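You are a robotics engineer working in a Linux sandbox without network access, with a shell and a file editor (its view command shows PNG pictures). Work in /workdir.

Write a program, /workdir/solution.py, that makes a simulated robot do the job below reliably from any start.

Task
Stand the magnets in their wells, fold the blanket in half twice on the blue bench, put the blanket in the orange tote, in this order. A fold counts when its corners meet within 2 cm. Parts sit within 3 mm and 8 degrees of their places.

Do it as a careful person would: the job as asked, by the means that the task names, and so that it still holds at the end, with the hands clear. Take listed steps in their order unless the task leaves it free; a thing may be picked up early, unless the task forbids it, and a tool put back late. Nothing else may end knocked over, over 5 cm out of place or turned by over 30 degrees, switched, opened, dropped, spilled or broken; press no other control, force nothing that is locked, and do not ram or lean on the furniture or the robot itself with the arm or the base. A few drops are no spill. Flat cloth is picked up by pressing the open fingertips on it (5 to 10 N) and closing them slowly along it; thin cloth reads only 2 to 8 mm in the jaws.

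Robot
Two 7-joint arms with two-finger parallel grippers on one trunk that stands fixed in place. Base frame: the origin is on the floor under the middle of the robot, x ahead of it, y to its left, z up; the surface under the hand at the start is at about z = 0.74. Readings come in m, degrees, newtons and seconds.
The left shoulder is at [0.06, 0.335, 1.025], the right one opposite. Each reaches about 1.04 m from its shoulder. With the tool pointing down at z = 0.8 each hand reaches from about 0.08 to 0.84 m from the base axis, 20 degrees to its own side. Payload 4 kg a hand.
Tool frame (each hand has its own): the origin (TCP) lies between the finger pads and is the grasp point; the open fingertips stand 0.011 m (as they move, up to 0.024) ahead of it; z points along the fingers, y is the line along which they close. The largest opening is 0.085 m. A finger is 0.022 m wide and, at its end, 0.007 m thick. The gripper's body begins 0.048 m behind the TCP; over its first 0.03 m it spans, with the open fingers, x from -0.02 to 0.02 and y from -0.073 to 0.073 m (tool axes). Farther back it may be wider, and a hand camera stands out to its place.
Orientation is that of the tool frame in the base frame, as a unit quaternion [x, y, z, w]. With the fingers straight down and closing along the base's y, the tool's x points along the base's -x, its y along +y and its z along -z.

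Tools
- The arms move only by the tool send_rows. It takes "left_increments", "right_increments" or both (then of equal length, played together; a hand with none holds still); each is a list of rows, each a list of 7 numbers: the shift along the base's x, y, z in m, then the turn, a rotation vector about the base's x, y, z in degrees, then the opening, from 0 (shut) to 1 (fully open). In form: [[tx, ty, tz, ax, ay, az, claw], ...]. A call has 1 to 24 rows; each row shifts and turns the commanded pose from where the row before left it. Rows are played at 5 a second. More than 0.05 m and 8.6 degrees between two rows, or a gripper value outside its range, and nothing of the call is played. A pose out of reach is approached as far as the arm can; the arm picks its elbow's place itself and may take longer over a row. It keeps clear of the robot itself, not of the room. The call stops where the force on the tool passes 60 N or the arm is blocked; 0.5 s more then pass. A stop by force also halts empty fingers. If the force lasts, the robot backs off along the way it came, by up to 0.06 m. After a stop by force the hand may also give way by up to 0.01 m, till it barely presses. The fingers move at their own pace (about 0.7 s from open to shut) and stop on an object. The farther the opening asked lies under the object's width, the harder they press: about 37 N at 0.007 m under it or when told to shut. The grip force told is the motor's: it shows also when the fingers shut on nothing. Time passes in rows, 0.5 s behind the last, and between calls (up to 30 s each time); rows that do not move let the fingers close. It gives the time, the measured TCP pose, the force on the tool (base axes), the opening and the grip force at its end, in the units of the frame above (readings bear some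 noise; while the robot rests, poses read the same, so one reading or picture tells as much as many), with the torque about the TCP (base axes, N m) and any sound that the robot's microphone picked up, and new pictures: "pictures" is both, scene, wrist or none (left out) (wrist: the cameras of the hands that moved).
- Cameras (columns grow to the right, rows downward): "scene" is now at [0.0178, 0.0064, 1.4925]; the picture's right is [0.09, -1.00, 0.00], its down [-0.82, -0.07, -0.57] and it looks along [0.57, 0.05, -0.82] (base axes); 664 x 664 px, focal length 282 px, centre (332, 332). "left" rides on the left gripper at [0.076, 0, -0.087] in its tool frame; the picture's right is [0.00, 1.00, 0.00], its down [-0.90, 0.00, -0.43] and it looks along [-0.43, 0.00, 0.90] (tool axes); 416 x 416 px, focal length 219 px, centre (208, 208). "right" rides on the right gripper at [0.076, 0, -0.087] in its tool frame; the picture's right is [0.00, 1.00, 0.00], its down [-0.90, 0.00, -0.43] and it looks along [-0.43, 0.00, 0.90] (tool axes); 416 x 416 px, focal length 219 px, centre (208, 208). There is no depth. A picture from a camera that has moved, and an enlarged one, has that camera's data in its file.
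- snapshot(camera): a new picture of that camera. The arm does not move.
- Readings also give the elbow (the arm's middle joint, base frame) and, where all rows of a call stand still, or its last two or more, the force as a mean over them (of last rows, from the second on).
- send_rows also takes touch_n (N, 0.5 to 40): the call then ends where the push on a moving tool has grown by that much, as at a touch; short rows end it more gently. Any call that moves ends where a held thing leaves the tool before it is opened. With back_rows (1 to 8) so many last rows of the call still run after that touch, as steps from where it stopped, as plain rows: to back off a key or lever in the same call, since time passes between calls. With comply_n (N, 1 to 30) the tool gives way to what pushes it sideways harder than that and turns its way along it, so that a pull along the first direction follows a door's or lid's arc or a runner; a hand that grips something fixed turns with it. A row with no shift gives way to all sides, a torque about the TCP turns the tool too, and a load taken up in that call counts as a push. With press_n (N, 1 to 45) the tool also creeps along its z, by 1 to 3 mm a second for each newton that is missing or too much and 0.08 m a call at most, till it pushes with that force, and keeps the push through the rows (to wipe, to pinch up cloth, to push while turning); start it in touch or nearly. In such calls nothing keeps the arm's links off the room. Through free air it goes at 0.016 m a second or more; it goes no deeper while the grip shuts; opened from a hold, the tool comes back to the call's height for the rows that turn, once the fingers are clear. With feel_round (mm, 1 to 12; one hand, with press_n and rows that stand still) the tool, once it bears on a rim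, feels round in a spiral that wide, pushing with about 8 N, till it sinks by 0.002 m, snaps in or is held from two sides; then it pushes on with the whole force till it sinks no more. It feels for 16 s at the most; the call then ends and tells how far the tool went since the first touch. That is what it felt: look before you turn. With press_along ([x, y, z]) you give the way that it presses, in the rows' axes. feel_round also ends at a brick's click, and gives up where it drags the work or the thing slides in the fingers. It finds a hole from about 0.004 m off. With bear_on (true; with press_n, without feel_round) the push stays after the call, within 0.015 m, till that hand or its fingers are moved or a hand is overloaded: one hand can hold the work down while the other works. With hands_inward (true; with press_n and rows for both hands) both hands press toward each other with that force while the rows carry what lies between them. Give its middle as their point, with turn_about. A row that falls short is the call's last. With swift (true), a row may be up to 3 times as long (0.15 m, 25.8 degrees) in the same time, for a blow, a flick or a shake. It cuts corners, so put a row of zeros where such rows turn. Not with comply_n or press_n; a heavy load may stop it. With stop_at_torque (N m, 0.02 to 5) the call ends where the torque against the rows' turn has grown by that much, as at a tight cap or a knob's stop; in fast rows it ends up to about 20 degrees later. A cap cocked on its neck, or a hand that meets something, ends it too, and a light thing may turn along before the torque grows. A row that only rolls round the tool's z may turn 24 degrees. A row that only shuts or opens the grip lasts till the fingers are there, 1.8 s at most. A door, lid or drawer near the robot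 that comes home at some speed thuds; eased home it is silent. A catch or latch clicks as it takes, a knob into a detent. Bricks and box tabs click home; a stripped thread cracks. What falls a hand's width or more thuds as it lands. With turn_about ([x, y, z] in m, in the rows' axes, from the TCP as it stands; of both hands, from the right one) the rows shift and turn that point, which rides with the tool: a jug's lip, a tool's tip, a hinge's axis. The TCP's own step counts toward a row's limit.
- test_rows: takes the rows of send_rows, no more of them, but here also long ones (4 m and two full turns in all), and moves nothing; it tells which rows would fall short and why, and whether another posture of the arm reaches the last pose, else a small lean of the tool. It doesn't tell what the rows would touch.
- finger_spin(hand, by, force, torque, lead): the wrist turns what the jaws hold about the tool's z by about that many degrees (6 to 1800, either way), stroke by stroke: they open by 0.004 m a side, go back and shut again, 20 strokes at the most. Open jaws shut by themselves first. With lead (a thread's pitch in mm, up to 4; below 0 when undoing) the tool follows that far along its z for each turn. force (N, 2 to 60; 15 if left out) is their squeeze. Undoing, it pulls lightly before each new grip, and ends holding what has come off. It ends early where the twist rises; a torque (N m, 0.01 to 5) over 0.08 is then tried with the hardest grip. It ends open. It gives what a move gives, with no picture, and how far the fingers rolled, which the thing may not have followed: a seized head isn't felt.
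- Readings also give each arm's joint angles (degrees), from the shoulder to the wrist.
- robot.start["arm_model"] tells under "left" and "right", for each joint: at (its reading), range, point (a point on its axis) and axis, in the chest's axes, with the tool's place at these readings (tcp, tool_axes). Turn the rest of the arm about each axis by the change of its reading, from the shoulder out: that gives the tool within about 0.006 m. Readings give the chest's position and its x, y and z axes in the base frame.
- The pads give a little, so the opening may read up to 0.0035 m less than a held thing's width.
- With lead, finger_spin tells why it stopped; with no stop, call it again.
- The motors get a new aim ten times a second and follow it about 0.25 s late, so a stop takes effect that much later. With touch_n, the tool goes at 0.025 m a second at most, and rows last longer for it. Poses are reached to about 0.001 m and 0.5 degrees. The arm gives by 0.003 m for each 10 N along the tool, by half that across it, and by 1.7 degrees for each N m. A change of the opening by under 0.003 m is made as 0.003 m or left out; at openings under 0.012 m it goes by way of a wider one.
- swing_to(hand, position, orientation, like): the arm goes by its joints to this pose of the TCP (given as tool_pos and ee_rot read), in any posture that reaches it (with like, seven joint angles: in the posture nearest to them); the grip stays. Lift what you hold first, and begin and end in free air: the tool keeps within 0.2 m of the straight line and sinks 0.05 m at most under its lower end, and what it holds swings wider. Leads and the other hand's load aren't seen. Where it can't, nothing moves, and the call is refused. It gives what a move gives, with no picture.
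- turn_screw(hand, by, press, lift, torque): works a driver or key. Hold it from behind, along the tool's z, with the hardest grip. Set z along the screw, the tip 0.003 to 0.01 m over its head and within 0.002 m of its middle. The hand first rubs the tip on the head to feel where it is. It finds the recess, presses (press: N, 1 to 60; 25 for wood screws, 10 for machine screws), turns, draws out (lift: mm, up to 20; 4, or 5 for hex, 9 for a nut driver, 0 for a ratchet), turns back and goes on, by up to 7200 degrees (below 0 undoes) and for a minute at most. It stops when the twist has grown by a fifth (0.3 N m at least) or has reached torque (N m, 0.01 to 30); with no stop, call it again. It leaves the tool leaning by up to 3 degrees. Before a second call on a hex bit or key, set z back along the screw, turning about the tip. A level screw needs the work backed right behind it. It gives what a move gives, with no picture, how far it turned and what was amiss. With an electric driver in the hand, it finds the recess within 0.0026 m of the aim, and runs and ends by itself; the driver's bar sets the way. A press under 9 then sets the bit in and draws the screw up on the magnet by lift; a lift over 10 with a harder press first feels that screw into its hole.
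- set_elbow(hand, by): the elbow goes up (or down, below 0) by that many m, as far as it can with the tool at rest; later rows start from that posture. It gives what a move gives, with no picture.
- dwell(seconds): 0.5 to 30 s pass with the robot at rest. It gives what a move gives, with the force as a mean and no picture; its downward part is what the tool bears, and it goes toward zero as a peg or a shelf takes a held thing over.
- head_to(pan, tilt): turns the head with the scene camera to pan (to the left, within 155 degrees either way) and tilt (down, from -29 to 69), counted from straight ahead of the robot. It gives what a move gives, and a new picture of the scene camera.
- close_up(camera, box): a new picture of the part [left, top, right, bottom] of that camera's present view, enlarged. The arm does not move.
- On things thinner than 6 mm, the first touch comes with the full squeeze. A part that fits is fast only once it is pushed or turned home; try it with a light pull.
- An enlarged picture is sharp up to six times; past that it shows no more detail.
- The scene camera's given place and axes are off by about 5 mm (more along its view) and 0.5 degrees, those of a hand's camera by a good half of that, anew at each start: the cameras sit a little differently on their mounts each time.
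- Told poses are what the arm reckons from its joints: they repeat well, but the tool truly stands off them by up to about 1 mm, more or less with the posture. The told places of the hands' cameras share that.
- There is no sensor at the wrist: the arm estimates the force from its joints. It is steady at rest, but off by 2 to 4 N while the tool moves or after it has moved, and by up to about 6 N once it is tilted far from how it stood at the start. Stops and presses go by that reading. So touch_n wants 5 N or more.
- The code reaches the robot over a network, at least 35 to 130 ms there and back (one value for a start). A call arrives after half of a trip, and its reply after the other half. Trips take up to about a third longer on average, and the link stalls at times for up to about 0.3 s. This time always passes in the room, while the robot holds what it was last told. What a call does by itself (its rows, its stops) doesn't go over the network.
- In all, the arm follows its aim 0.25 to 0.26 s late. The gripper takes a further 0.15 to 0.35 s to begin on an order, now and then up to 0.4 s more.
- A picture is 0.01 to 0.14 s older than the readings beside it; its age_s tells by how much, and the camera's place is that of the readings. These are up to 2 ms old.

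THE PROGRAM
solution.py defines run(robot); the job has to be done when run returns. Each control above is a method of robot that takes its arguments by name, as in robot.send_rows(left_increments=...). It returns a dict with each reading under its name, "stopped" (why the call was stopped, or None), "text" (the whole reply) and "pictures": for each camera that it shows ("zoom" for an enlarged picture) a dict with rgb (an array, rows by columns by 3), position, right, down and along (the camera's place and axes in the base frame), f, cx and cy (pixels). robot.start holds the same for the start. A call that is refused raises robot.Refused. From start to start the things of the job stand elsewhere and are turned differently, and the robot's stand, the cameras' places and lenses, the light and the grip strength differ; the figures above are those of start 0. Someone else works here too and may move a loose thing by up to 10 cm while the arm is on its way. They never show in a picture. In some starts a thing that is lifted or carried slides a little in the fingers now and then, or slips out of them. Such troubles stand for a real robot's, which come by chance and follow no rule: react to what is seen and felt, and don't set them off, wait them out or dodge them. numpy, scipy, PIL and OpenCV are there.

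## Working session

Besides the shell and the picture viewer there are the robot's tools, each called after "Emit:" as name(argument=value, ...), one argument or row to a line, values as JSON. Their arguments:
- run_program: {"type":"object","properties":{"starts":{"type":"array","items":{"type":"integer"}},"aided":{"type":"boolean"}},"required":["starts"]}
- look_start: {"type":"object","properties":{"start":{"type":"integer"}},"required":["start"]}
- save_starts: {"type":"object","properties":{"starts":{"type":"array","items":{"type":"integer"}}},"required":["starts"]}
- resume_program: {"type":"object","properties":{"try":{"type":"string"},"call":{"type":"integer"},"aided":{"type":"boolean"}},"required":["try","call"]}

Start 0 reads:
time: 0.0
left_tool_pos: [0.427, 0.1702, 1.0618]
left_ee_rot: [0.0, 1.0, 0.0, 0.0]
left_ft_force: [0.0, 0.0, 0.0]
left_ft_torque: [0.0, 0.0, 0.0]
left_finger_gap: 0.0852
left_grasp_force: 0.0
left_joint angles: [-4.5, 16.2, -37.1, 88.1, 9.8, 79.1, 146.6]
left_elbow: [0.1729, 0.346, 1.4301]
right_tool_pos: [0.4878, -0.3063, 1.0291]
right_ee_rot: [0.0, 1.0, 0.0, 0.001]
right_ft_force: [0.0, 0.0, 0.0]
right_ft_torque: [0.0, 0.0, 0.0]
right_finger_gap: 0.0852
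right_grasp_force: 0.0
right_joint angles: [-38.0, 31.3, -66.8, 87.2, 29.0, 80.5, 149.5]
right_elbow: [0.223, -0.4691, 1.387]
chest position: [0.0001, -0.0, 1.0248]
chest axes: [[1.0, 0.0, 0.0], [0.0, 1.0, 0.0], [0.0, 0.0, 1.0]]
head pan, tilt: [5.0, 55.0]
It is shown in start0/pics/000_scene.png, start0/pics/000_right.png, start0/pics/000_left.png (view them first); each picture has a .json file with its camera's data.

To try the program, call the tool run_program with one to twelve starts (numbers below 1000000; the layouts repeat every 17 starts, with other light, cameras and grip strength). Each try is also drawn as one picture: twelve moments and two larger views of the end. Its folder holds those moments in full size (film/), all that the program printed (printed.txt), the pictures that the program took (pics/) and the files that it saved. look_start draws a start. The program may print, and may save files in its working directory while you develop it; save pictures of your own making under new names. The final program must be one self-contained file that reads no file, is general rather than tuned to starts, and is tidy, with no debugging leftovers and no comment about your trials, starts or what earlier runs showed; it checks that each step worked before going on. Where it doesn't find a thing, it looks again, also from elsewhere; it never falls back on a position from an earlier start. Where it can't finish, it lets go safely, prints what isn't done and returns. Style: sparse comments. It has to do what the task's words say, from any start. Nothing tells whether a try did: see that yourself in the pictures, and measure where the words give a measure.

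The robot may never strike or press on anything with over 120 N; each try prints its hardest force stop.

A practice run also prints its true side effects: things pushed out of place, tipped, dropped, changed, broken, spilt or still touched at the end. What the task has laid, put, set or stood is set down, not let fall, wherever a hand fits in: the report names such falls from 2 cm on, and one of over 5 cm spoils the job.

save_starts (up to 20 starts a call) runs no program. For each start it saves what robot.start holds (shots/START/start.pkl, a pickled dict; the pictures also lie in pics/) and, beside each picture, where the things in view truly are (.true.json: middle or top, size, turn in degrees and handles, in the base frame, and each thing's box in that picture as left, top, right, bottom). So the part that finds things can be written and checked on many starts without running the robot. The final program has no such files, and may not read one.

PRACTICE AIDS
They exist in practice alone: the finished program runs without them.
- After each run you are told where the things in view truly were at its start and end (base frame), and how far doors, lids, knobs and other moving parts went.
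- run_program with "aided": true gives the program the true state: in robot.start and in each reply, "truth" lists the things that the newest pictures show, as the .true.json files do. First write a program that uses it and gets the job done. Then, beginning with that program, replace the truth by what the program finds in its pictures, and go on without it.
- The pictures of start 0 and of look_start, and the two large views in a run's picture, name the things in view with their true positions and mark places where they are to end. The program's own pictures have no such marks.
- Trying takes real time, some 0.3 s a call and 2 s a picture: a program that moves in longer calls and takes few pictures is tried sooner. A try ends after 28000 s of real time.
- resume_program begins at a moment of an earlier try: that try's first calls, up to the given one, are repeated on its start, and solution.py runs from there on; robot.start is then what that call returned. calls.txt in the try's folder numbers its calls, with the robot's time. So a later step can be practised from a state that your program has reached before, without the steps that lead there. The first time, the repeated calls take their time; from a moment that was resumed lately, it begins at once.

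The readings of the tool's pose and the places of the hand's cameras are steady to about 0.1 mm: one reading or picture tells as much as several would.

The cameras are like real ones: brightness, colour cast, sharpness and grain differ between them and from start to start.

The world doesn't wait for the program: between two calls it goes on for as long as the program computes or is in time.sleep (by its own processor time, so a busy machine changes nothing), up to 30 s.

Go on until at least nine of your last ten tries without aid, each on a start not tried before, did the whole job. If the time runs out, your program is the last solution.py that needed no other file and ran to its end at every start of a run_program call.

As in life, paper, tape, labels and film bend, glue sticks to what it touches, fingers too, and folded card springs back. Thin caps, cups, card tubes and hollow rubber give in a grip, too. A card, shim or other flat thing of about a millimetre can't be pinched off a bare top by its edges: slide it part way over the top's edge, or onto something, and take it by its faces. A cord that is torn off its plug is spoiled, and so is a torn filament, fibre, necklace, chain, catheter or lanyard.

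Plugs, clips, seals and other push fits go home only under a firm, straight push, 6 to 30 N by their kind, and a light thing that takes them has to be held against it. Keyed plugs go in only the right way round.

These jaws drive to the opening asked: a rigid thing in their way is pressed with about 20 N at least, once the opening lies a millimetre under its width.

```bash
cd /workdir; ls -laR . | head -50; cat start0/pics/*.json; nproc; free -g; python3 -V; pip list 2>/dev/null | head -50
```

```text
.:
total 16
drwxr-xr-x  4 agent agent 4096 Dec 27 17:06 .
drwxr-xr-x 22 root  root  4096 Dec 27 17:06 ..
drwxr-xr-x  2 agent agent 4096 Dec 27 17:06 pics
drwxr-xr-x  3 agent agent 4096 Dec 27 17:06 start0

./pics:
total 8
drwxr-xr-x 2 agent agent 4096 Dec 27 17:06 .
drwxr-xr-x 4 agent agent 4096 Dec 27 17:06 ..

./start0:
total 12
drwxr-xr-x 3 agent agent 4096 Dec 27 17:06 .
drwxr-xr-x 4 agent agent 4096 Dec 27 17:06 ..
drwxr-xr-x 2 agent agent 4096 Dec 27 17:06 pics

./start0/pics:
total 1016
drwxr-xr-x 2 agent agent   4096 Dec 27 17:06 .
drwxr-xr-x 3 agent agent   4096 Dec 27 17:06 ..
-rw-r--r-- 1 agent agent    195 Jan  1  1970 000_left.json
-rw-r--r-- 1 agent agent 200118 Jan  1  1970 000_left.png
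-rw-r--r-- 1 agent agent    198 Jan  1  1970 000_right.json
-rw-r--r-- 1 agent agent 277422 Jan  1  1970 000_right.png
-rw-r--r-- 1 agent agent    197 Jan  1  1970 000_scene.json
-rw-r--r-- 1 agent agent 537945 Jan  1  1970 000_scene.png
{"position": [0.3501, 0.1704, 1.1477], "right": [-0.0006, 1.0, -0.0006], "down": [0.9033, 0.0008, 0.429], "along": [0.429, -0.0003, -0.9033], "f": 218.9, "cx": 208.0, "cy": 208.0, "age_s": 0.053}{"position": [0.4111, -0.3065, 1.1148], "right": [0.0005, 1.0, -0.0004], "down": [0.9026, -0.0002, 0.4304], "along": [0.4304, -0.0005, -0.9026], "f": 218.9, "cx": 208.0, "cy": 208.0, "age_s": 0.037}{"position": [0.0178, 0.0064, 1.4925], "right": [0.0868, -0.9962, 0.0], "down": [-0.8165, -0.0711, -0.573], "along": [0.5708, 0.0497, -0.8196], "f": 281.5, "cx": 332.0, "cy": 332.0, "age_s": 0.043}2
               total        used        free      shared  buff/cache   available
Mem:               3           0           3           0           0           3
Swap:              0           0           0
Python 3.13.15
```

View /workdir/start0/pics/000_scene.png

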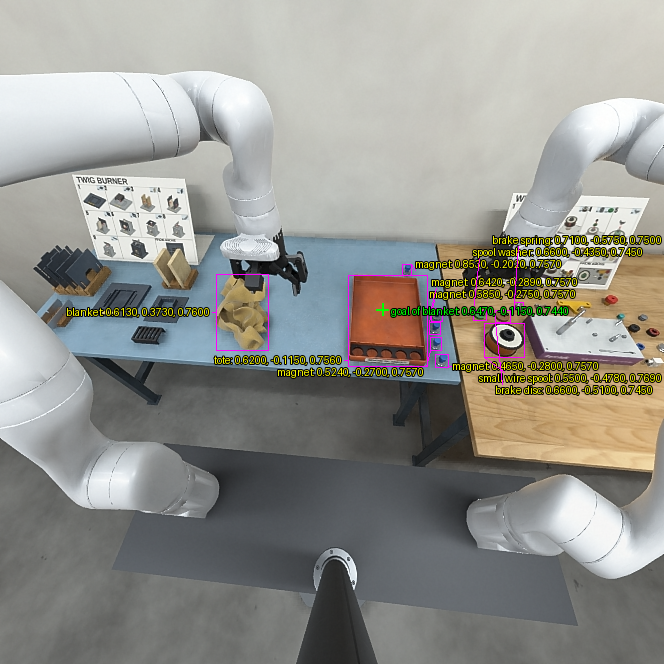

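View /workdir/start0/pics/000_right.png

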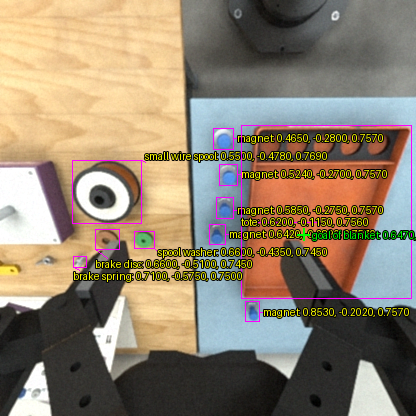

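View /workdir/start0/pics/000_left.png

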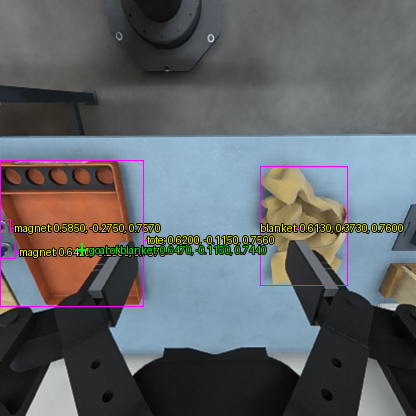

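Emit:
save_starts(
  starts=[0,1,2,3,4,5,6,7,8,9,10,11,12,13,14,15,16],
)

```text
shots/0: start.pkl, pics/000_scene.true.json, pics/000_right.true.json, pics/000_left.true.json
shots/1: start.pkl, pics/000_scene.true.json, pics/000_right.true.json, pics/000_left.true.json
shots/2: start.pkl, pics/000_scene.true.json, pics/000_right.true.json, pics/000_left.true.json
shots/3: start.pkl, pics/000_scene.true.json, pics/000_right.true.json, pics/000_left.true.json
shots/4: start.pkl, pics/000_scene.true.json, pics/000_right.true.json, pics/000_left.true.json
shots/5: start.pkl, pics/000_scene.true.json, pics/000_right.true.json, pics/000_left.true.json
shots/6: start.pkl, pics/000_scene.true.json, pics/000_right.true.json, pics/000_left.true.json
shots/7: start.pkl, pics/000_scene.true.json, pics/000_right.true.json, pics/000_left.true.json
shots/8: start.pkl, pics/000_scene.true.json, pics/000_right.true.json, pics/000_left.true.json
shots/9: start.pkl, pics/000_scene.true.json, pics/000_right.true.json, pics/000_left.true.json
shots/10: start.pkl, pics/000_scene.true.json, pics/000_right.true.json, pics/000_left.true.json
shots/11: start.pkl, pics/000_scene.true.json, pics/000_right.true.json, pics/000_left.true.json
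shots/12: start.pkl, pics/000_scene.true.json, pics/000_right.true.json, pics/000_left.true.json
shots/13: start.pkl, pics/000_scene.true.json, pics/000_right.true.json, pics/000_left.true.json
shots/14: start.pkl, pics/000_scene.true.json, pics/000_right.true.json, pics/000_left.true.json
shots/15: start.pkl, pics/000_scene.true.json, pics/000_right.true.json, pics/000_left.true.json
shots/16: start.pkl, pics/000_scene.true.json, pics/000_right.true.json, pics/000_left.true.json
```

```bash
cd /workdir; ls shots/0 shots/0/pics; cat shots/0/pics/000_scene.true.json; python3 -c "
import pickle
d=pickle.load(open('shots/0/start.pkl','rb'))
for k,v in d.items():
    if k=='pictures':
        for c,p in v.items(): print(c,{a:(b if a!='rgb' else b.shape) for a,b in p.items()})
    else: print(k,v)
"; python3 -c "
import sys, pkgutil
print([m.name for m in pkgutil.iter_modules() if 'site' in str(m.module_finder)])
import cv2, scipy, numpy; print(cv2.__version__, scipy.__version__, numpy.__version__)"; which gcc g++ cc clang
```

```text
shots/0:
pics
start.pkl

shots/0/pics:
000_left.json
000_left.png
000_left.true.json
000_right.json
000_right.png
000_right.true.json
000_scene.json
000_scene.png
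000_scene.true.json
{"time_s": 0.0, "things": [{"name": "magnet", "centre": [0.465, -0.28, 0.757], "size": [0.032, 0.032, 0.035], "yaw": -68.0, "tilt": 0, "foot_top_z": [0.74, 0.775], "box": [435, 354, 448, 367]}, {"name": "magnet", "centre": [0.524, -0.27, 0.757], "size": [0.032, 0.032, 0.035], "yaw": -90.0, "tilt": 0, "foot_top_z": [0.74, 0.775], "box": [430, 337, 441, 350]}, {"name": "magnet", "centre": [0.585, -0.275, 0.757], "size": [0.032, 0.032, 0.035], "yaw": -85.0, "tilt": 0, "foot_top_z": [0.74, 0.775], "box": [429, 322, 440, 334]}, {"name": "magnet", "centre": [0.642, -0.289, 0.757], "size": [0.032, 0.032, 0.035], "yaw": -78.0, "tilt": 0, "foot_top_z": [0.74, 0.775], "box": [431, 308, 442, 321]}, {"name": "magnet", "centre": [0.853, -0.202, 0.757], "size": [0.032, 0.032, 0.035], "yaw": 141.0, "tilt": 0, "foot_top_z": [0.74, 0.775], "box": [402, 264, 411, 275]}, {"name": "blanket", "centre": [0.613, 0.373, 0.76], "corners": [[0.459, 0.332, 0.747], [0.474, 0.28, 0.757], [0.742, 0.34, 0.741], [0.73, 0.472, 0.753]], "top_z": 0.797, "own_corners": [[0.459, 0.328, 0.741], [0.58, 0.3, 0.741], [0.656, 0.43, 0.741], [0.667, 0.32, 0.741]], "lies_open": 0.25, "box": [216, 274, 268, 350]}, {"name": "orange tote", "top": [0.647, -0.115, 0.744], "size": [0.224, 0.289], "yaw": -90.0}, {"name": "small wire spool", "centre": [0.55, -0.478, 0.769], "size": [0.1, 0.1, 0.058], "yaw": -90.0, "tilt": 0, "foot_top_z": [0.74, 0.798], "box": [484, 323, 524, 357]}, {"name": "spool washer", "centre": [0.66, -0.435, 0.745], "size": [0.036, 0.036, 0.01], "yaw": -90.0, "tilt": 0, "foot_top_z": [0.74, 0.75], "box": [473, 310, 486, 320]}, {"name": "tote", "centre": [0.62, -0.115, 0.756], "size": [0.232, 0.35, 0.032], "yaw": -90.0, "tilt": 0, "foot_top_z": [0.74, 0.772], "box": [348, 275, 427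, 366]}, {"name": "brake disc", "centre": [0.66, -0.51, 0.745], "size": [0.044, 0.044, 0.01], "yaw": -90.0, "tilt": 0, "foot_top_z": [0.74, 0.75], "box": [495, 310, 510, 322]}, {"name": "brake spring", "centre": [0.71, -0.575, 0.75], "size": [0.018, 0.017, 0.02], "yaw": -90.0, "tilt": 0, "foot_top_z": [0.74, 0.76], "box": [514, 302, 523, 309]}]}stopped None
text time: 0.0
left_tool_pos: [0.427, 0.1702, 1.0618]
left_ee_rot: [0.0, 1.0, 0.0, 0.0]
left_ft_force: [0.0, 0.0, 0.0]
left_ft_torque: [0.0, 0.0, 0.0]
left_finger_gap: 0.0852
left_grasp_force: 0.0
left_joint angles: [-4.5, 16.2, -37.1, 88.1, 9.8, 79.1, 146.6]
left_elbow: [0.1729, 0.346, 1.4301]
right_tool_pos: [0.4878, -0.3063, 1.0291]
right_ee_rot: [0.0, 1.0, 0.0, 0.001]
right_ft_force: [0.0, 0.0, 0.0]
right_ft_torque: [0.0, 0.0, 0.0]
right_finger_gap: 0.0852
right_grasp_force: 0.0
right_joint angles: [-38.0, 31.3, -66.8, 87.2, 29.0, 80.5, 149.5]
right_elbow: [0.223, -0.4691, 1.387]
chest position: [0.0001, -0.0, 1.0248]
chest axes: [[1.0, 0.0, 0.0], [0.0, 1.0, 0.0], [0.0, 0.0, 1.0]]
head pan, tilt: [5.0, 55.0]
time 0.0
left_tool_pos [0.427, 0.1702, 1.0618]
left_ee_rot [0.0, 1.0, 0.0, 0.0]
left_ft_force [0.0, 0.0, 0.0]
left_ft_torque [0.0, 0.0, 0.0]
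left_finger_gap 0.0852
left_grasp_force 0.0
left_joint angles [-4.5, 16.2, -37.1, 88.1, 9.8, 79.1, 146.6]
left_elbow [0.1729, 0.346, 1.4301]
right_tool_pos [0.4878, -0.3063, 1.0291]
right_ee_rot [0.0, 1.0, 0.0, 0.001]
right_ft_force [0.0, 0.0, 0.0]
right_ft_torque [0.0, 0.0, 0.0]
right_finger_gap 0.0852
right_grasp_force 0.0
right_joint angles [-38.0, 31.3, -66.8, 87.2, 29.0, 80.5, 149.5]
right_elbow [0.223, -0.4691, 1.387]
chest position [0.0001, -0.0, 1.0248]
chest axes [[1.0, 0.0, 0.0], [0.0, 1.0, 0.0], [0.0, 0.0, 1.0]]
head pan, tilt [5.0, 55.0]
scene {'position': array([0.0178, 0.0064, 1.4925]), 'right': array([ 0.0868, -0.9962,  0.    ]), 'down': array([-0.8165, -0.0711, -0.573 ]), 'along': array([ 0.5708,  0.0497, -0.8196]), 'f': 281.5, 'cx': 332.0, 'cy': 332.0, 'age_s': 0.043, 'rgb': (664, 664, 3)}
right {'position': array([ 0.4111, -0.3065,  1.1148]), 'right': array([ 5.e-04,  1.e+00, -4.e-04]), 'down': array([ 9.026e-01, -2.000e-04,  4.304e-01]), 'along': array([ 4.304e-01, -5.000e-04, -9.026e-01]), 'f': 218.9, 'cx': 208.0, 'cy': 208.0, 'age_s': 0.037, 'rgb': (416, 416, 3)}
left {'position': array([0.3501, 0.1704, 1.1477]), 'right': array([-6.e-04,  1.e+00, -6.e-04]), 'down': array([9.033e-01, 8.000e-04, 4.290e-01]), 'along': array([ 4.290e-01, -3.000e-04, -9.033e-01]), 'f': 218.9, 'cx': 208.0, 'cy': 208.0, 'age_s': 0.053, 'rgb': (416, 416, 3)}
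arm_model {'left': {'at': [-4.54, 16.18, -37.1, 88.07, 9.82, 79.06, 146.65], 'range': [[-175.0, 175.0], [-126.0, 126.0], [-175.0, 175.0], [2.0, 145.0], [-175.0, 175.0], [-117.0, 117.0], [-175.0, 175.0]], 'point': [[0.06, 0.33, -0.1284], [0.0596, 0.3354, 0.0], [0.1175, 0.3464, 0.2021], [0.1726, 0.3456, 0.4052], [0.3403, 0.2278, 0.3667], [0.4271, 0.1705, 0.3466], [0.427, 0.1702, 0.1792]], 'axis': [[0.0, 0.0, -1.0], [-0.0792, 0.9969, 0.0], [0.2777, 0.0221, 0.9604], [0.5144, 0.8409, -0.168], [0.8203, -0.5396, -0.1897], [0.5495, 0.8355, -0.0007], [-0.0003, -0.0006, -1.0]], 'slides': [False, False, False, False, False, False, False], 'tcp': [0.4269, 0.1702, 0.0371], 'tool_axes': [[-1.0, -0.0003, 0.0003], [-0.0003, 1.0, -0.0006], [-0.0003, -0.0006, -1.0]]}, 'right': {'at': [-38.0, 31.32, -66.75, 87.25, 29.0, 80.51, 149.47], 'range': [[-175.0, 175.0], [-126.0, 126.0], [-175.0, 175.0], [2.0, 145.0], [-175.0, 175.0], [-117.0, 117.0], [-175.0, 175.0]], 'point': [[0.06, -0.33, -0.1284], [0.0567, -0.3342, 0.0], [0.1389, -0.4066, 0.1797], [0.2227, -0.4689, 0.3625], [0.3975, -0.3595, 0.3314], [0.4875, -0.3063, 0.314], [0.4876, -0.3062, 0.1466]], 'axis': [[0.0, 0.0, 1.0], [0.6157, 0.788, 0.0], [-0.4096, 0.32, -0.8543], [-0.3755, 0.7943, 0.4776], [-0.8501, -0.5004, 0.1639], [-0.5074, 0.8617, -0.0008], [-0.0013, 0.0002, 1.0]], 'slides': [False, False, False, False, False, False, False], 'tcp': [0.4878, -0.3062, 0.0045], 'tool_axes': [[-1.0, 0.0008, -0.0013], [0.0008, 1.0, -0.0002], [0.0013, -0.0002, -1.0]]}}
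['OpenGL', 'PIL', 'absl', 'etils', 'fsspec', 'glfw', 'importlib_resources', 'mujoco', 'numpy', 'scipy', 'typing_extensions', 'zipp']
4.12.0 1.16.1 2.3.5which: no gcc in (/usr/local/sbin:/usr/local/bin:/usr/sbin:/usr/bin:/sbin:/bin)
which: no g++ in (/usr/local/sbin:/usr/local/bin:/usr/sbin:/usr/bin:/sbin:/bin)
which: no cc in (/usr/local/sbin:/usr/local/bin:/usr/sbin:/usr/bin:/sbin:/bin)
which: no clang in (/usr/local/sbin:/usr/local/bin:/usr/sbin:/usr/bin:/sbin:/bin)
```

```bash
cd /workdir; mkdir -p v; python3 -c "
from PIL import Image, ImageDraw
for k,rng in enumerate([range(0,6),range(6,12),range(12,17)]):
    W=Image.new('RGB',(664*3,480*2))
    for i,s in enumerate(rng):
        im=Image.open(f'shots/{s}/pics/000_scene.png').crop((0,80,664,560))
        ImageDraw.Draw(im).text((5,5),str(s),fill='red')
        W.paste(im,((i%3)*664,(i//3)*480))
    W.save(f'v/m{k}.png')
"
```

```text
(no output)
```

View /workdir/v/m0.png

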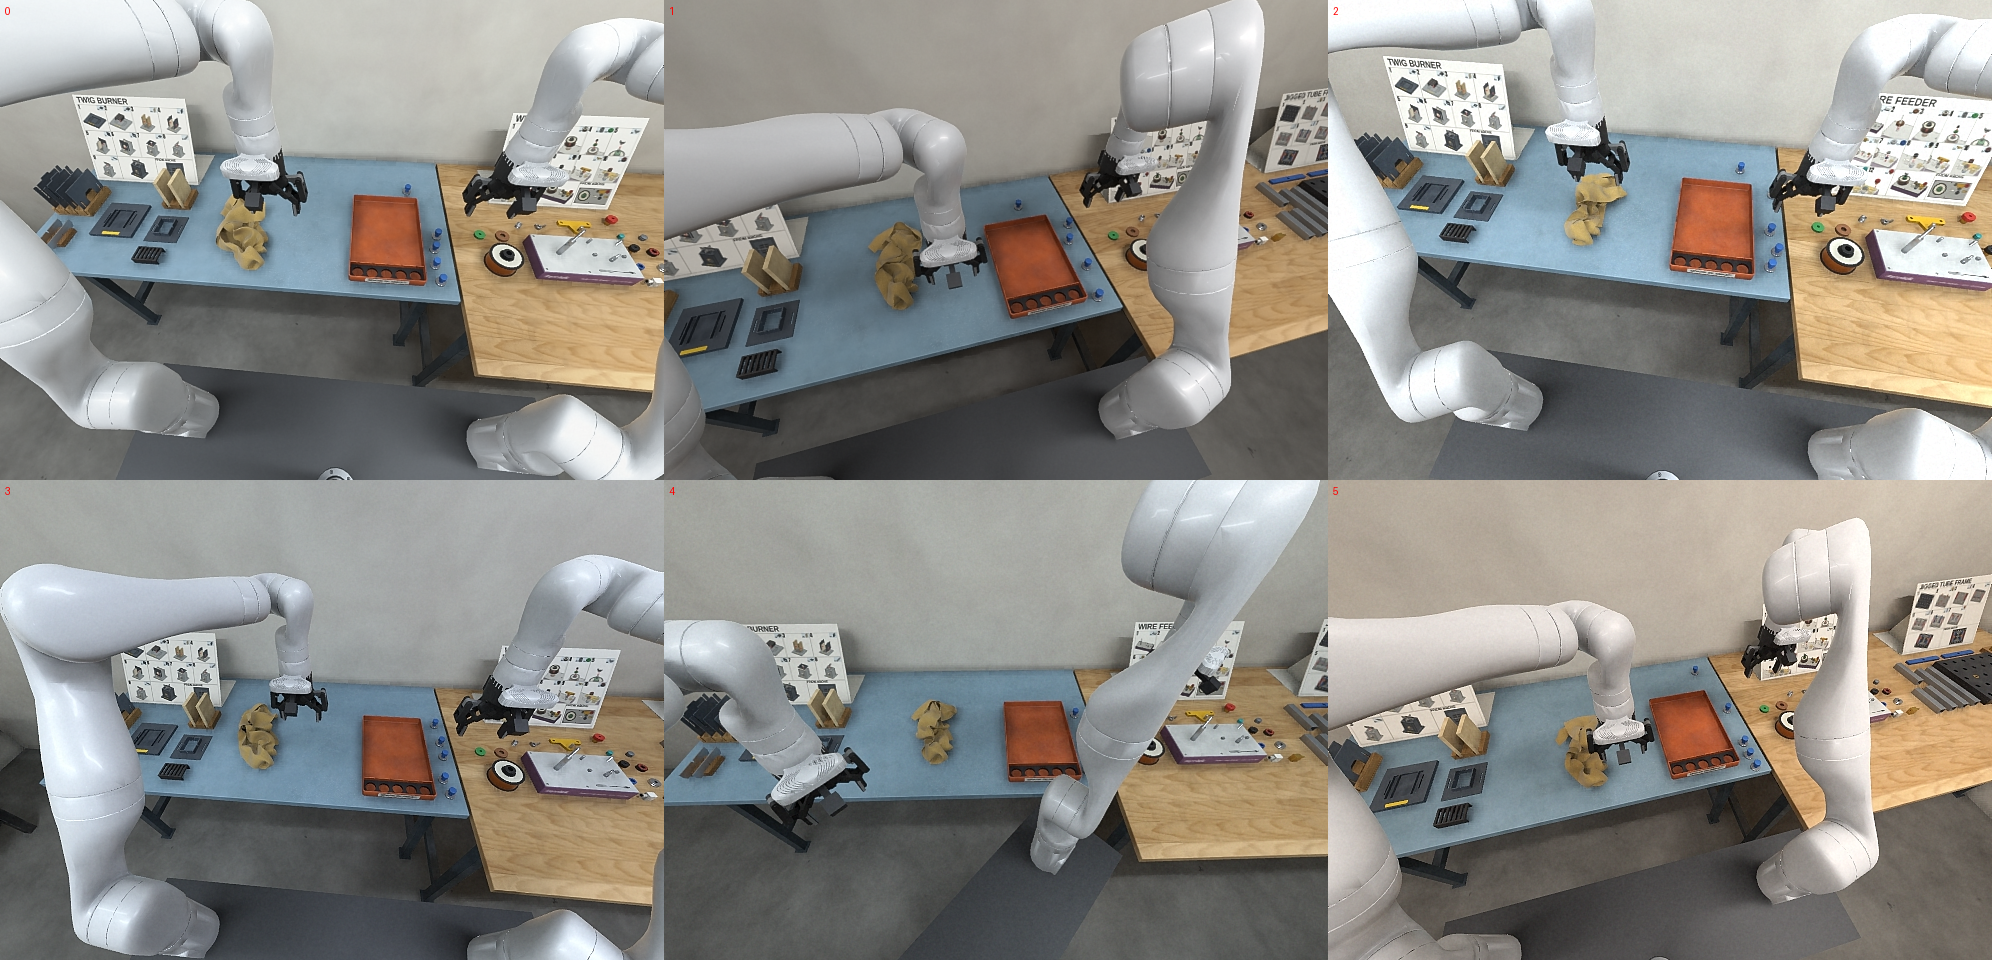

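View /workdir/v/m1.png

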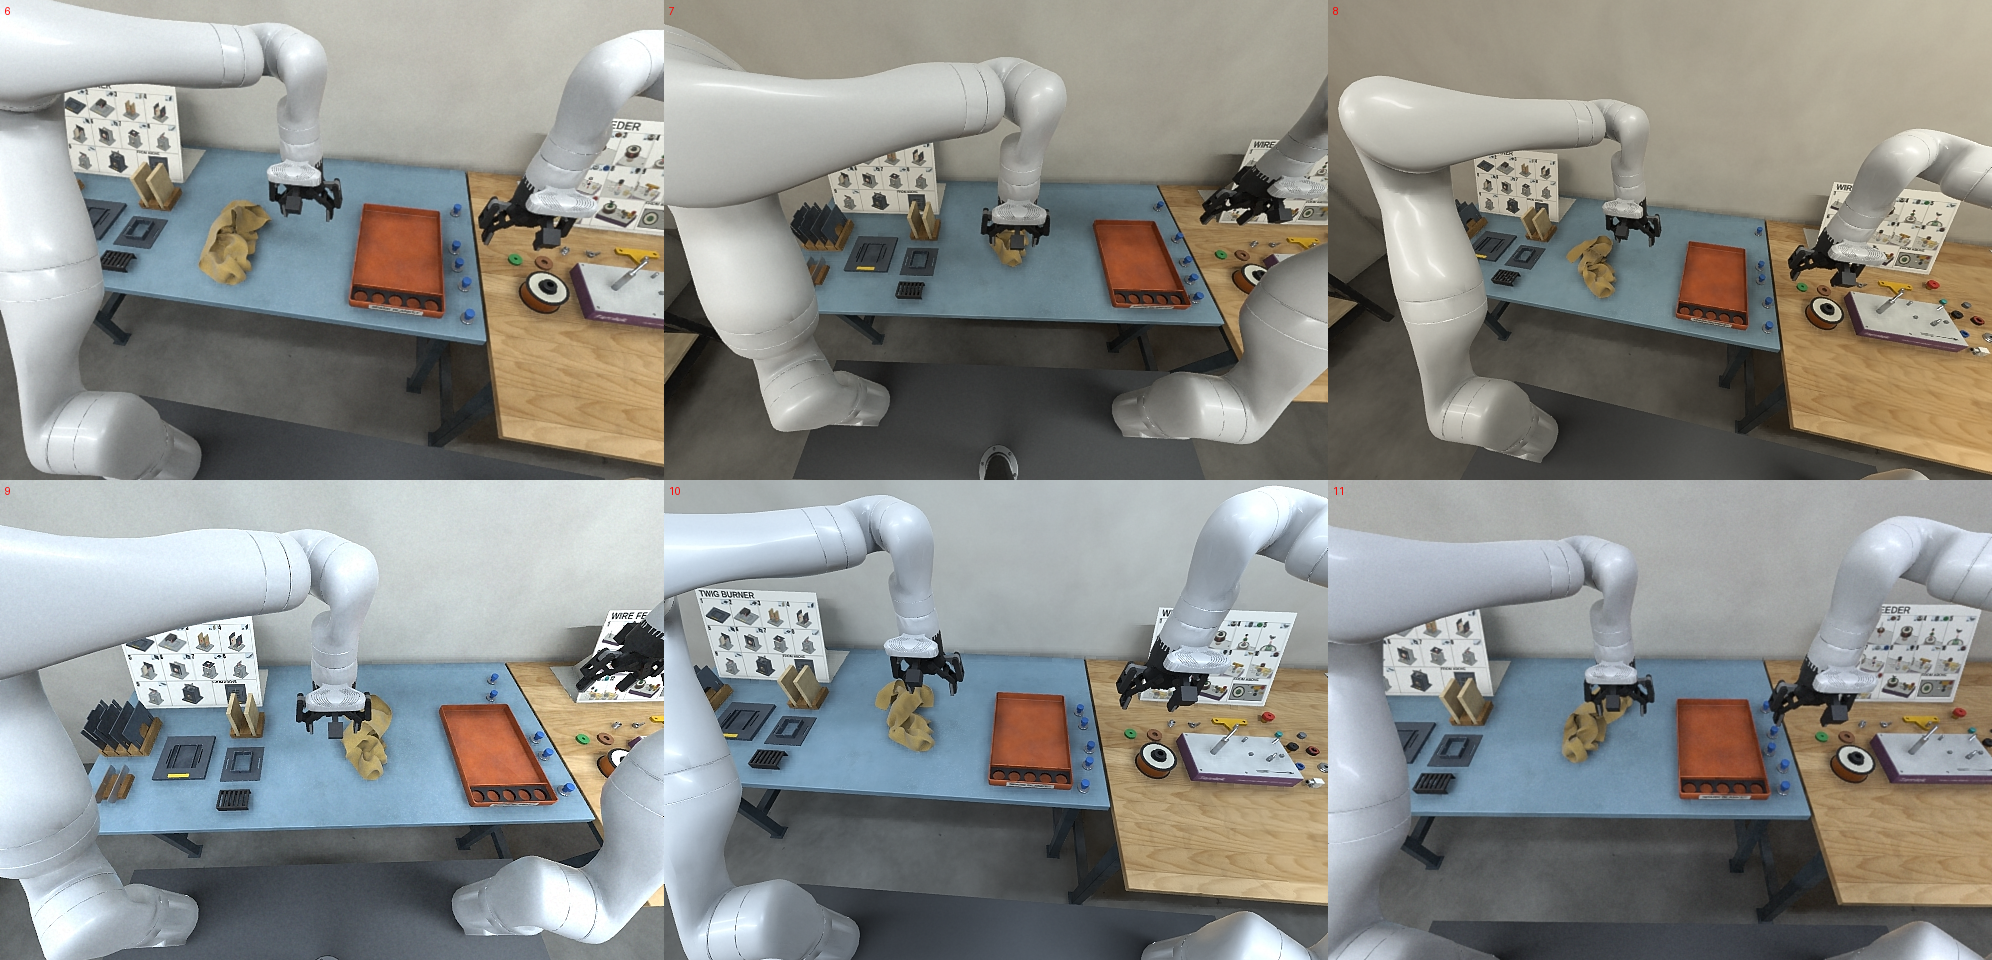

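View /workdir/v/m2.png

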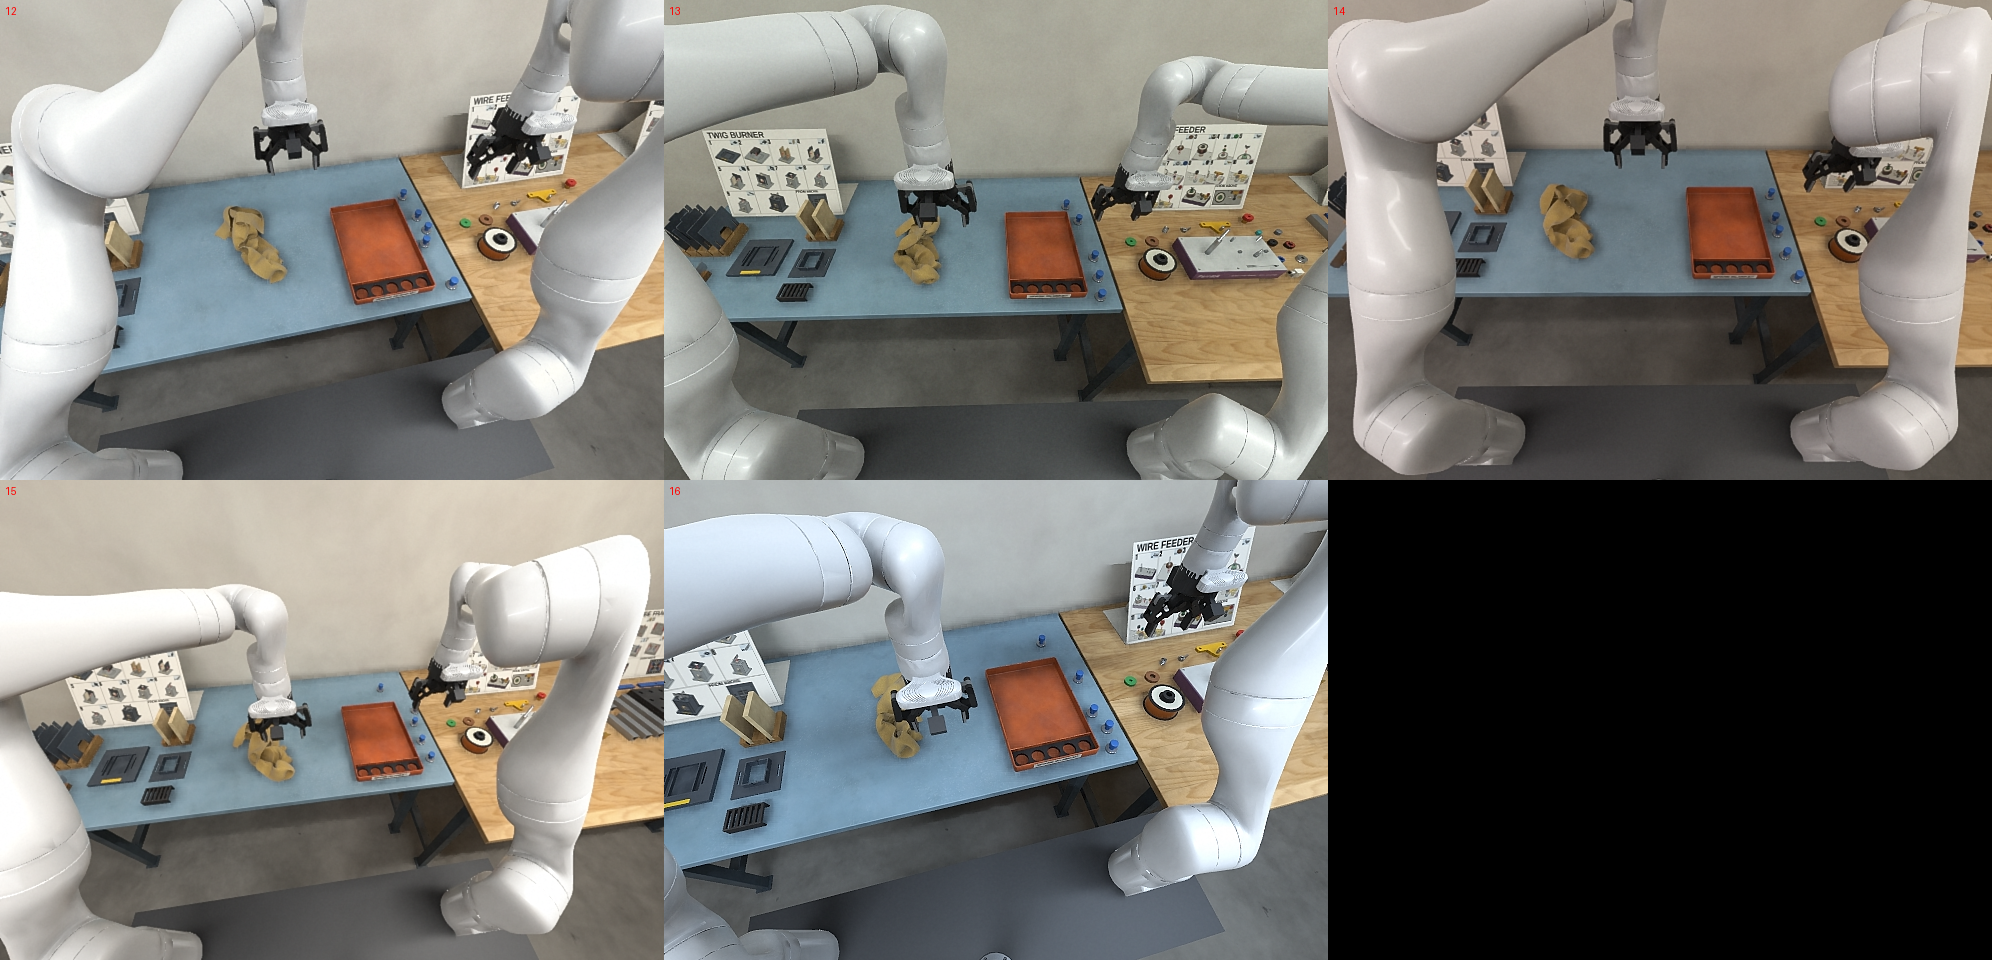

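```bash
cd /workdir; python3 -c "
import json
for s in range(17):
    T={}
    for c in ['scene','left','right']:
        for t in json.load(open(f'shots/{s}/pics/000_{c}.true.json'))['things']:
            T[(t['name'],tuple(t.get('centre',t.get('top'))))]=t
    print('---',s)
    print(' mags',[(k[1][0],k[1][1],t['yaw']) for k,t in T.items() if k[0]=='magnet'], {tuple(t['size'])+tuple(t['foot_top_z']) for k,t in T.items() if k[0]=='magnet'})
    for k,t in T.items():
        if k[0]=='blanket': print(' bl',t['centre'],t['top_z'],t['lies_open'])
        if k[0]=='tote': print(' tote',t['centre'],t['size'],t['yaw'])
    print(' other',[k[0] for k in T if k[0] not in('magnet','blanket','tote','orange tote')])
"
```

```text
--- 0
 mags [(0.465, -0.28, -68.0), (0.524, -0.27, -90.0), (0.585, -0.275, -85.0), (0.642, -0.289, -78.0), (0.853, -0.202, 141.0)] {(0.032, 0.032, 0.035, 0.74, 0.775)}
 bl [0.613, 0.373, 0.76] 0.797 0.25
 tote [0.62, -0.115, 0.756] [0.232, 0.35, 0.032] -90.0
 other ['small wire spool', 'spool washer', 'brake disc', 'brake spring']
--- 1
 mags [(0.575, -0.422, 58.0), (0.352, -0.42, 84.0), (0.464, -0.437, -59.0), (0.646, -0.451, -143.0), (0.78, -0.303, -150.0)] {(0.032, 0.032, 0.035, 0.74, 0.775)}
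 bl [0.621, 0.149, 0.76] 0.817 0.23
 tote [0.52, -0.265, 0.756] [0.232, 0.35, 0.032] -90.0
 other ['blue bench', 'spool washer', 'small wire spool', 'brake disc', 'brake spring', 'wing nut']
--- 2
 mags [(0.494, -0.23, -92.0), (0.55, -0.253, 2.0), (0.622, -0.236, -80.0), (0.886, -0.148, -121.0), (0.778, -0.253, -119.0)] {(0.032, 0.032, 0.035, 0.74, 0.775)}
 bl [0.64, 0.321, 0.765] 0.823 0.19
 tote [0.62, -0.065, 0.756] [0.232, 0.35, 0.032] -90.0
 other ['blue bench', 'small wire spool', 'spool washer', 'brake disc', 'brake spring']
--- 3
 mags [(0.471, -0.334, -115.0), (0.526, -0.323, -81.0), (0.625, -0.342, -108.0), (0.689, -0.344, -30.0), (0.783, -0.338, -167.0)] {(0.032, 0.032, 0.035, 0.74, 0.775)}
 bl [0.68, 0.36, 0.762] 0.806 0.24
 tote [0.62, -0.165, 0.756] [0.232, 0.35, 0.032] -90.0
 other ['blue bench', 'small wire spool', 'spool washer']
--- 4
 mags [(0.118, -0.632, -135.0), (0.089, -0.683, 15.0), (0.174, -0.711, -128.0), (0.056, -0.618, 143.0), (0.293, -0.823, 54.0)] {(0.032, 0.032, 0.035, 0.74, 0.775)}
 bl [0.622, -0.399, 0.764] 0.827 0.2
 tote [0.322, -0.626, 0.756] [0.232, 0.35, 0.032] -135.0
 other ['blue bench', 'small wire spool', 'spool washer', 'brake disc']
--- 5
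 mags [(0.425, -0.43, -90.0), (0.477, -0.434, -71.0), (0.64, -0.44, 102.0), (0.377, -0.431, 89.0), (0.888, -0.389, -118.0)] {(0.032, 0.032, 0.035, 0.74, 0.775)}
 bl [0.578, 0.116, 0.764] 0.815 0.2
 tote [0.57, -0.265, 0.756] [0.232, 0.35, 0.032] -90.0
 other ['blue bench', 'spool washer', 'small wire spool', 'brake disc', 'brake spring', 'wing nut']
--- 6
 mags [(0.456, -0.239, -86.0), (0.549, -0.239, -95.0), (0.609, -0.225, -97.0), (0.67, -0.221, 63.0), (0.821, -0.234, -64.0)] {(0.032, 0.032, 0.035, 0.74, 0.775)}
 bl [0.614, 0.404, 0.763] 0.837 0.24
 tote [0.62, -0.065, 0.756] [0.232, 0.35, 0.032] -90.0
 other ['small wire spool', 'spool washer', 'brake disc', 'brake spring']
--- 7
 mags [(0.383, -0.619, -81.0), (0.45, -0.63, -93.0), (0.521, -0.64, -110.0), (0.626, -0.649, 128.0), (0.79, -0.635, 82.0)] {(0.032, 0.032, 0.035, 0.74, 0.775)}
 bl [0.647, -0.032, 0.764] 0.833 0.22
 tote [0.52, -0.465, 0.756] [0.232, 0.35, 0.032] -90.0
 other ['blue bench', 'spool washer', 'small wire spool', 'fire grate', 'brake disc', 'flue top']
--- 8
 mags [(0.466, -0.245, -49.0), (0.56, -0.252, -161.0), (0.727, -0.239, -22.0), (0.932, -0.246, -86.0), (0.658, -0.237, -147.0)] {(0.032, 0.032, 0.035, 0.74, 0.775)}
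 bl [0.606, 0.395, 0.762] 0.821 0.22
 tote [0.62, -0.065, 0.756] [0.232, 0.35, 0.032] -90.0
 other ['blue bench', 'small wire spool', 'spool washer', 'brake disc']
--- 9
 mags [(0.514, -0.682, -70.0), (0.336, -0.682, 54.0), (0.782, -0.639, -75.0), (0.451, -0.679, 142.0), (0.697, -0.604, -121.0)] {(0.032, 0.032, 0.035, 0.74, 0.775)}
 bl [0.542, -0.132, 0.761] 0.804 0.23
 tote [0.47, -0.515, 0.756] [0.232, 0.35, 0.032] -90.0
 other ['blue bench', 'fire grate', 'spool washer', 'flue top', 'firebrick liner', 'small wire spool', 'firebrick liner', 'brake disc']
--- 10
 mags [(0.455, -0.214, 89.0), (0.531, -0.234, -82.0), (0.589, -0.246, -91.0), (0.684, -0.238, -6.0), (0.742, -0.23, 142.0)] {(0.032, 0.032, 0.035, 0.74, 0.775)}
 bl [0.688, 0.339, 0.76] 0.8 0.24
 tote [0.62, -0.065, 0.756] [0.232, 0.35, 0.032] -90.0
 other ['blue bench', 'small wire spool', 'spool washer', 'brake disc']
--- 11
 mags [(0.475, -0.324, 42.0), (0.545, -0.34, 63.0), (0.603, -0.316, -83.0), (0.667, -0.337, 45.0), (0.775, -0.337, -88.0)] {(0.032, 0.032, 0.035, 0.74, 0.775)}
 bl [0.722, 0.208, 0.76] 0.807 0.23
 tote [0.62, -0.165, 0.756] [0.232, 0.35, 0.032] -90.0
 other ['blue bench', 'small wire spool', 'spool washer', 'brake disc']
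--- 12
 mags [(0.352, -0.437, 57.0), (0.507, -0.418, -75.0), (0.617, -0.434, 1.0), (0.558, -0.445, -91.0), (0.72, -0.42, 174.0)] {(0.032, 0.032, 0.035, 0.74, 0.775)}
 bl [0.614, 0.114, 0.763] 0.819 0.21
 tote [0.52, -0.265, 0.756] [0.232, 0.35, 0.032] -90.0
 other ['blue bench', 'small wire spool', 'spool washer', 'brake disc', 'brake spring']
--- 13
 mags [(0.593, -0.337, -62.0), (0.446, -0.322, 61.0), (0.514, -0.332, -58.0), (0.847, -0.289, -79.0), (0.764, -0.321, -75.0)] {(0.032, 0.032, 0.035, 0.74, 0.775)}
 bl [0.657, 0.248, 0.761] 0.809 0.21
 tote [0.62, -0.165, 0.756] [0.232, 0.35, 0.032] -90.0
 other ['blue bench', 'small wire spool', 'spool washer', 'brake disc', 'brake spring']
--- 14
 mags [(0.446, -0.398, -44.0), (0.526, -0.384, -37.0), (0.61, -0.38, -103.0), (0.666, -0.382, -92.0), (0.776, -0.392, -81.0)] {(0.032, 0.032, 0.035, 0.74, 0.775)}
 bl [0.66, 0.293, 0.762] 0.814 0.22
 tote [0.62, -0.215, 0.756] [0.232, 0.35, 0.032] -90.0
 other ['blue bench', 'small wire spool', 'spool washer', 'brake disc', 'brake spring']
--- 15
 mags [(0.505, -0.431, -141.0), (0.909, -0.353, -84.0), (0.585, -0.427, -69.0), (0.679, -0.433, -93.0), (0.749, -0.461, -172.0)] {(0.032, 0.032, 0.035, 0.74, 0.775)}
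 bl [0.625, 0.162, 0.761] 0.808 0.22
 tote [0.62, -0.265, 0.756] [0.232, 0.35, 0.032] -90.0
 other ['blue bench', 'small wire spool', 'spool washer', 'brake disc']
--- 16
 mags [(0.413, -0.438, 119.0), (0.351, -0.423, 10.0), (0.474, -0.419, -83.0), (0.608, -0.43, 2.0), (0.792, -0.368, -143.0)] {(0.032, 0.032, 0.035, 0.74, 0.775)}
 bl [0.621, 0.12, 0.76] 0.819 0.21
 tote [0.52, -0.265, 0.756] [0.232, 0.35, 0.032] -90.0
 other ['blue bench', 'small wire spool', 'spool washer', 'brake disc', 'brake spring', 'wing nut', 'feeder base']
```

Emit:
look_start(
  start=4,
)

```text
time: 0.0
left_tool_pos: [0.3745, -0.0321, 1.0355]
left_ee_rot: [0.0, 1.0, 0.0, -0.001]
left_ft_force: [0.0, 0.0, 0.0]
left_ft_torque: [0.0, 0.0, 0.0]
left_finger_gap: 0.0852
left_grasp_force: 0.1
left_joint angles: [53.3, 24.0, 7.0, 77.8, -3.0, 78.4, 133.8]
left_elbow: [0.1668, 0.1952, 1.409]
right_tool_pos: [0.0618, -0.6763, 1.0526]
right_ee_rot: [0.001, 1.0, 0.0, 0.0]
right_ft_force: [0.0, 0.0, 0.0]
right_ft_torque: [0.0, 0.0, 0.0]
right_finger_gap: 0.0852
right_grasp_force: 0.0
right_joint angles: [-84.9, 5.7, 5.6, 99.3, -0.6, 75.0, -89.4]
right_elbow: [0.058, -0.373, 1.4431]
chest position: [0.0001, -0.0, 1.025]
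chest axes: [[1.0, -0.0002, 0.0], [0.0002, 1.0, 0.0], [0.0, 0.0, 1.0]]
head pan, tilt: [-46.5, 48.5]
pictures: runs/002_start4/pics/000_scene.png, runs/002_start4/pics/000_right.png, runs/002_start4/pics/000_left.png
```

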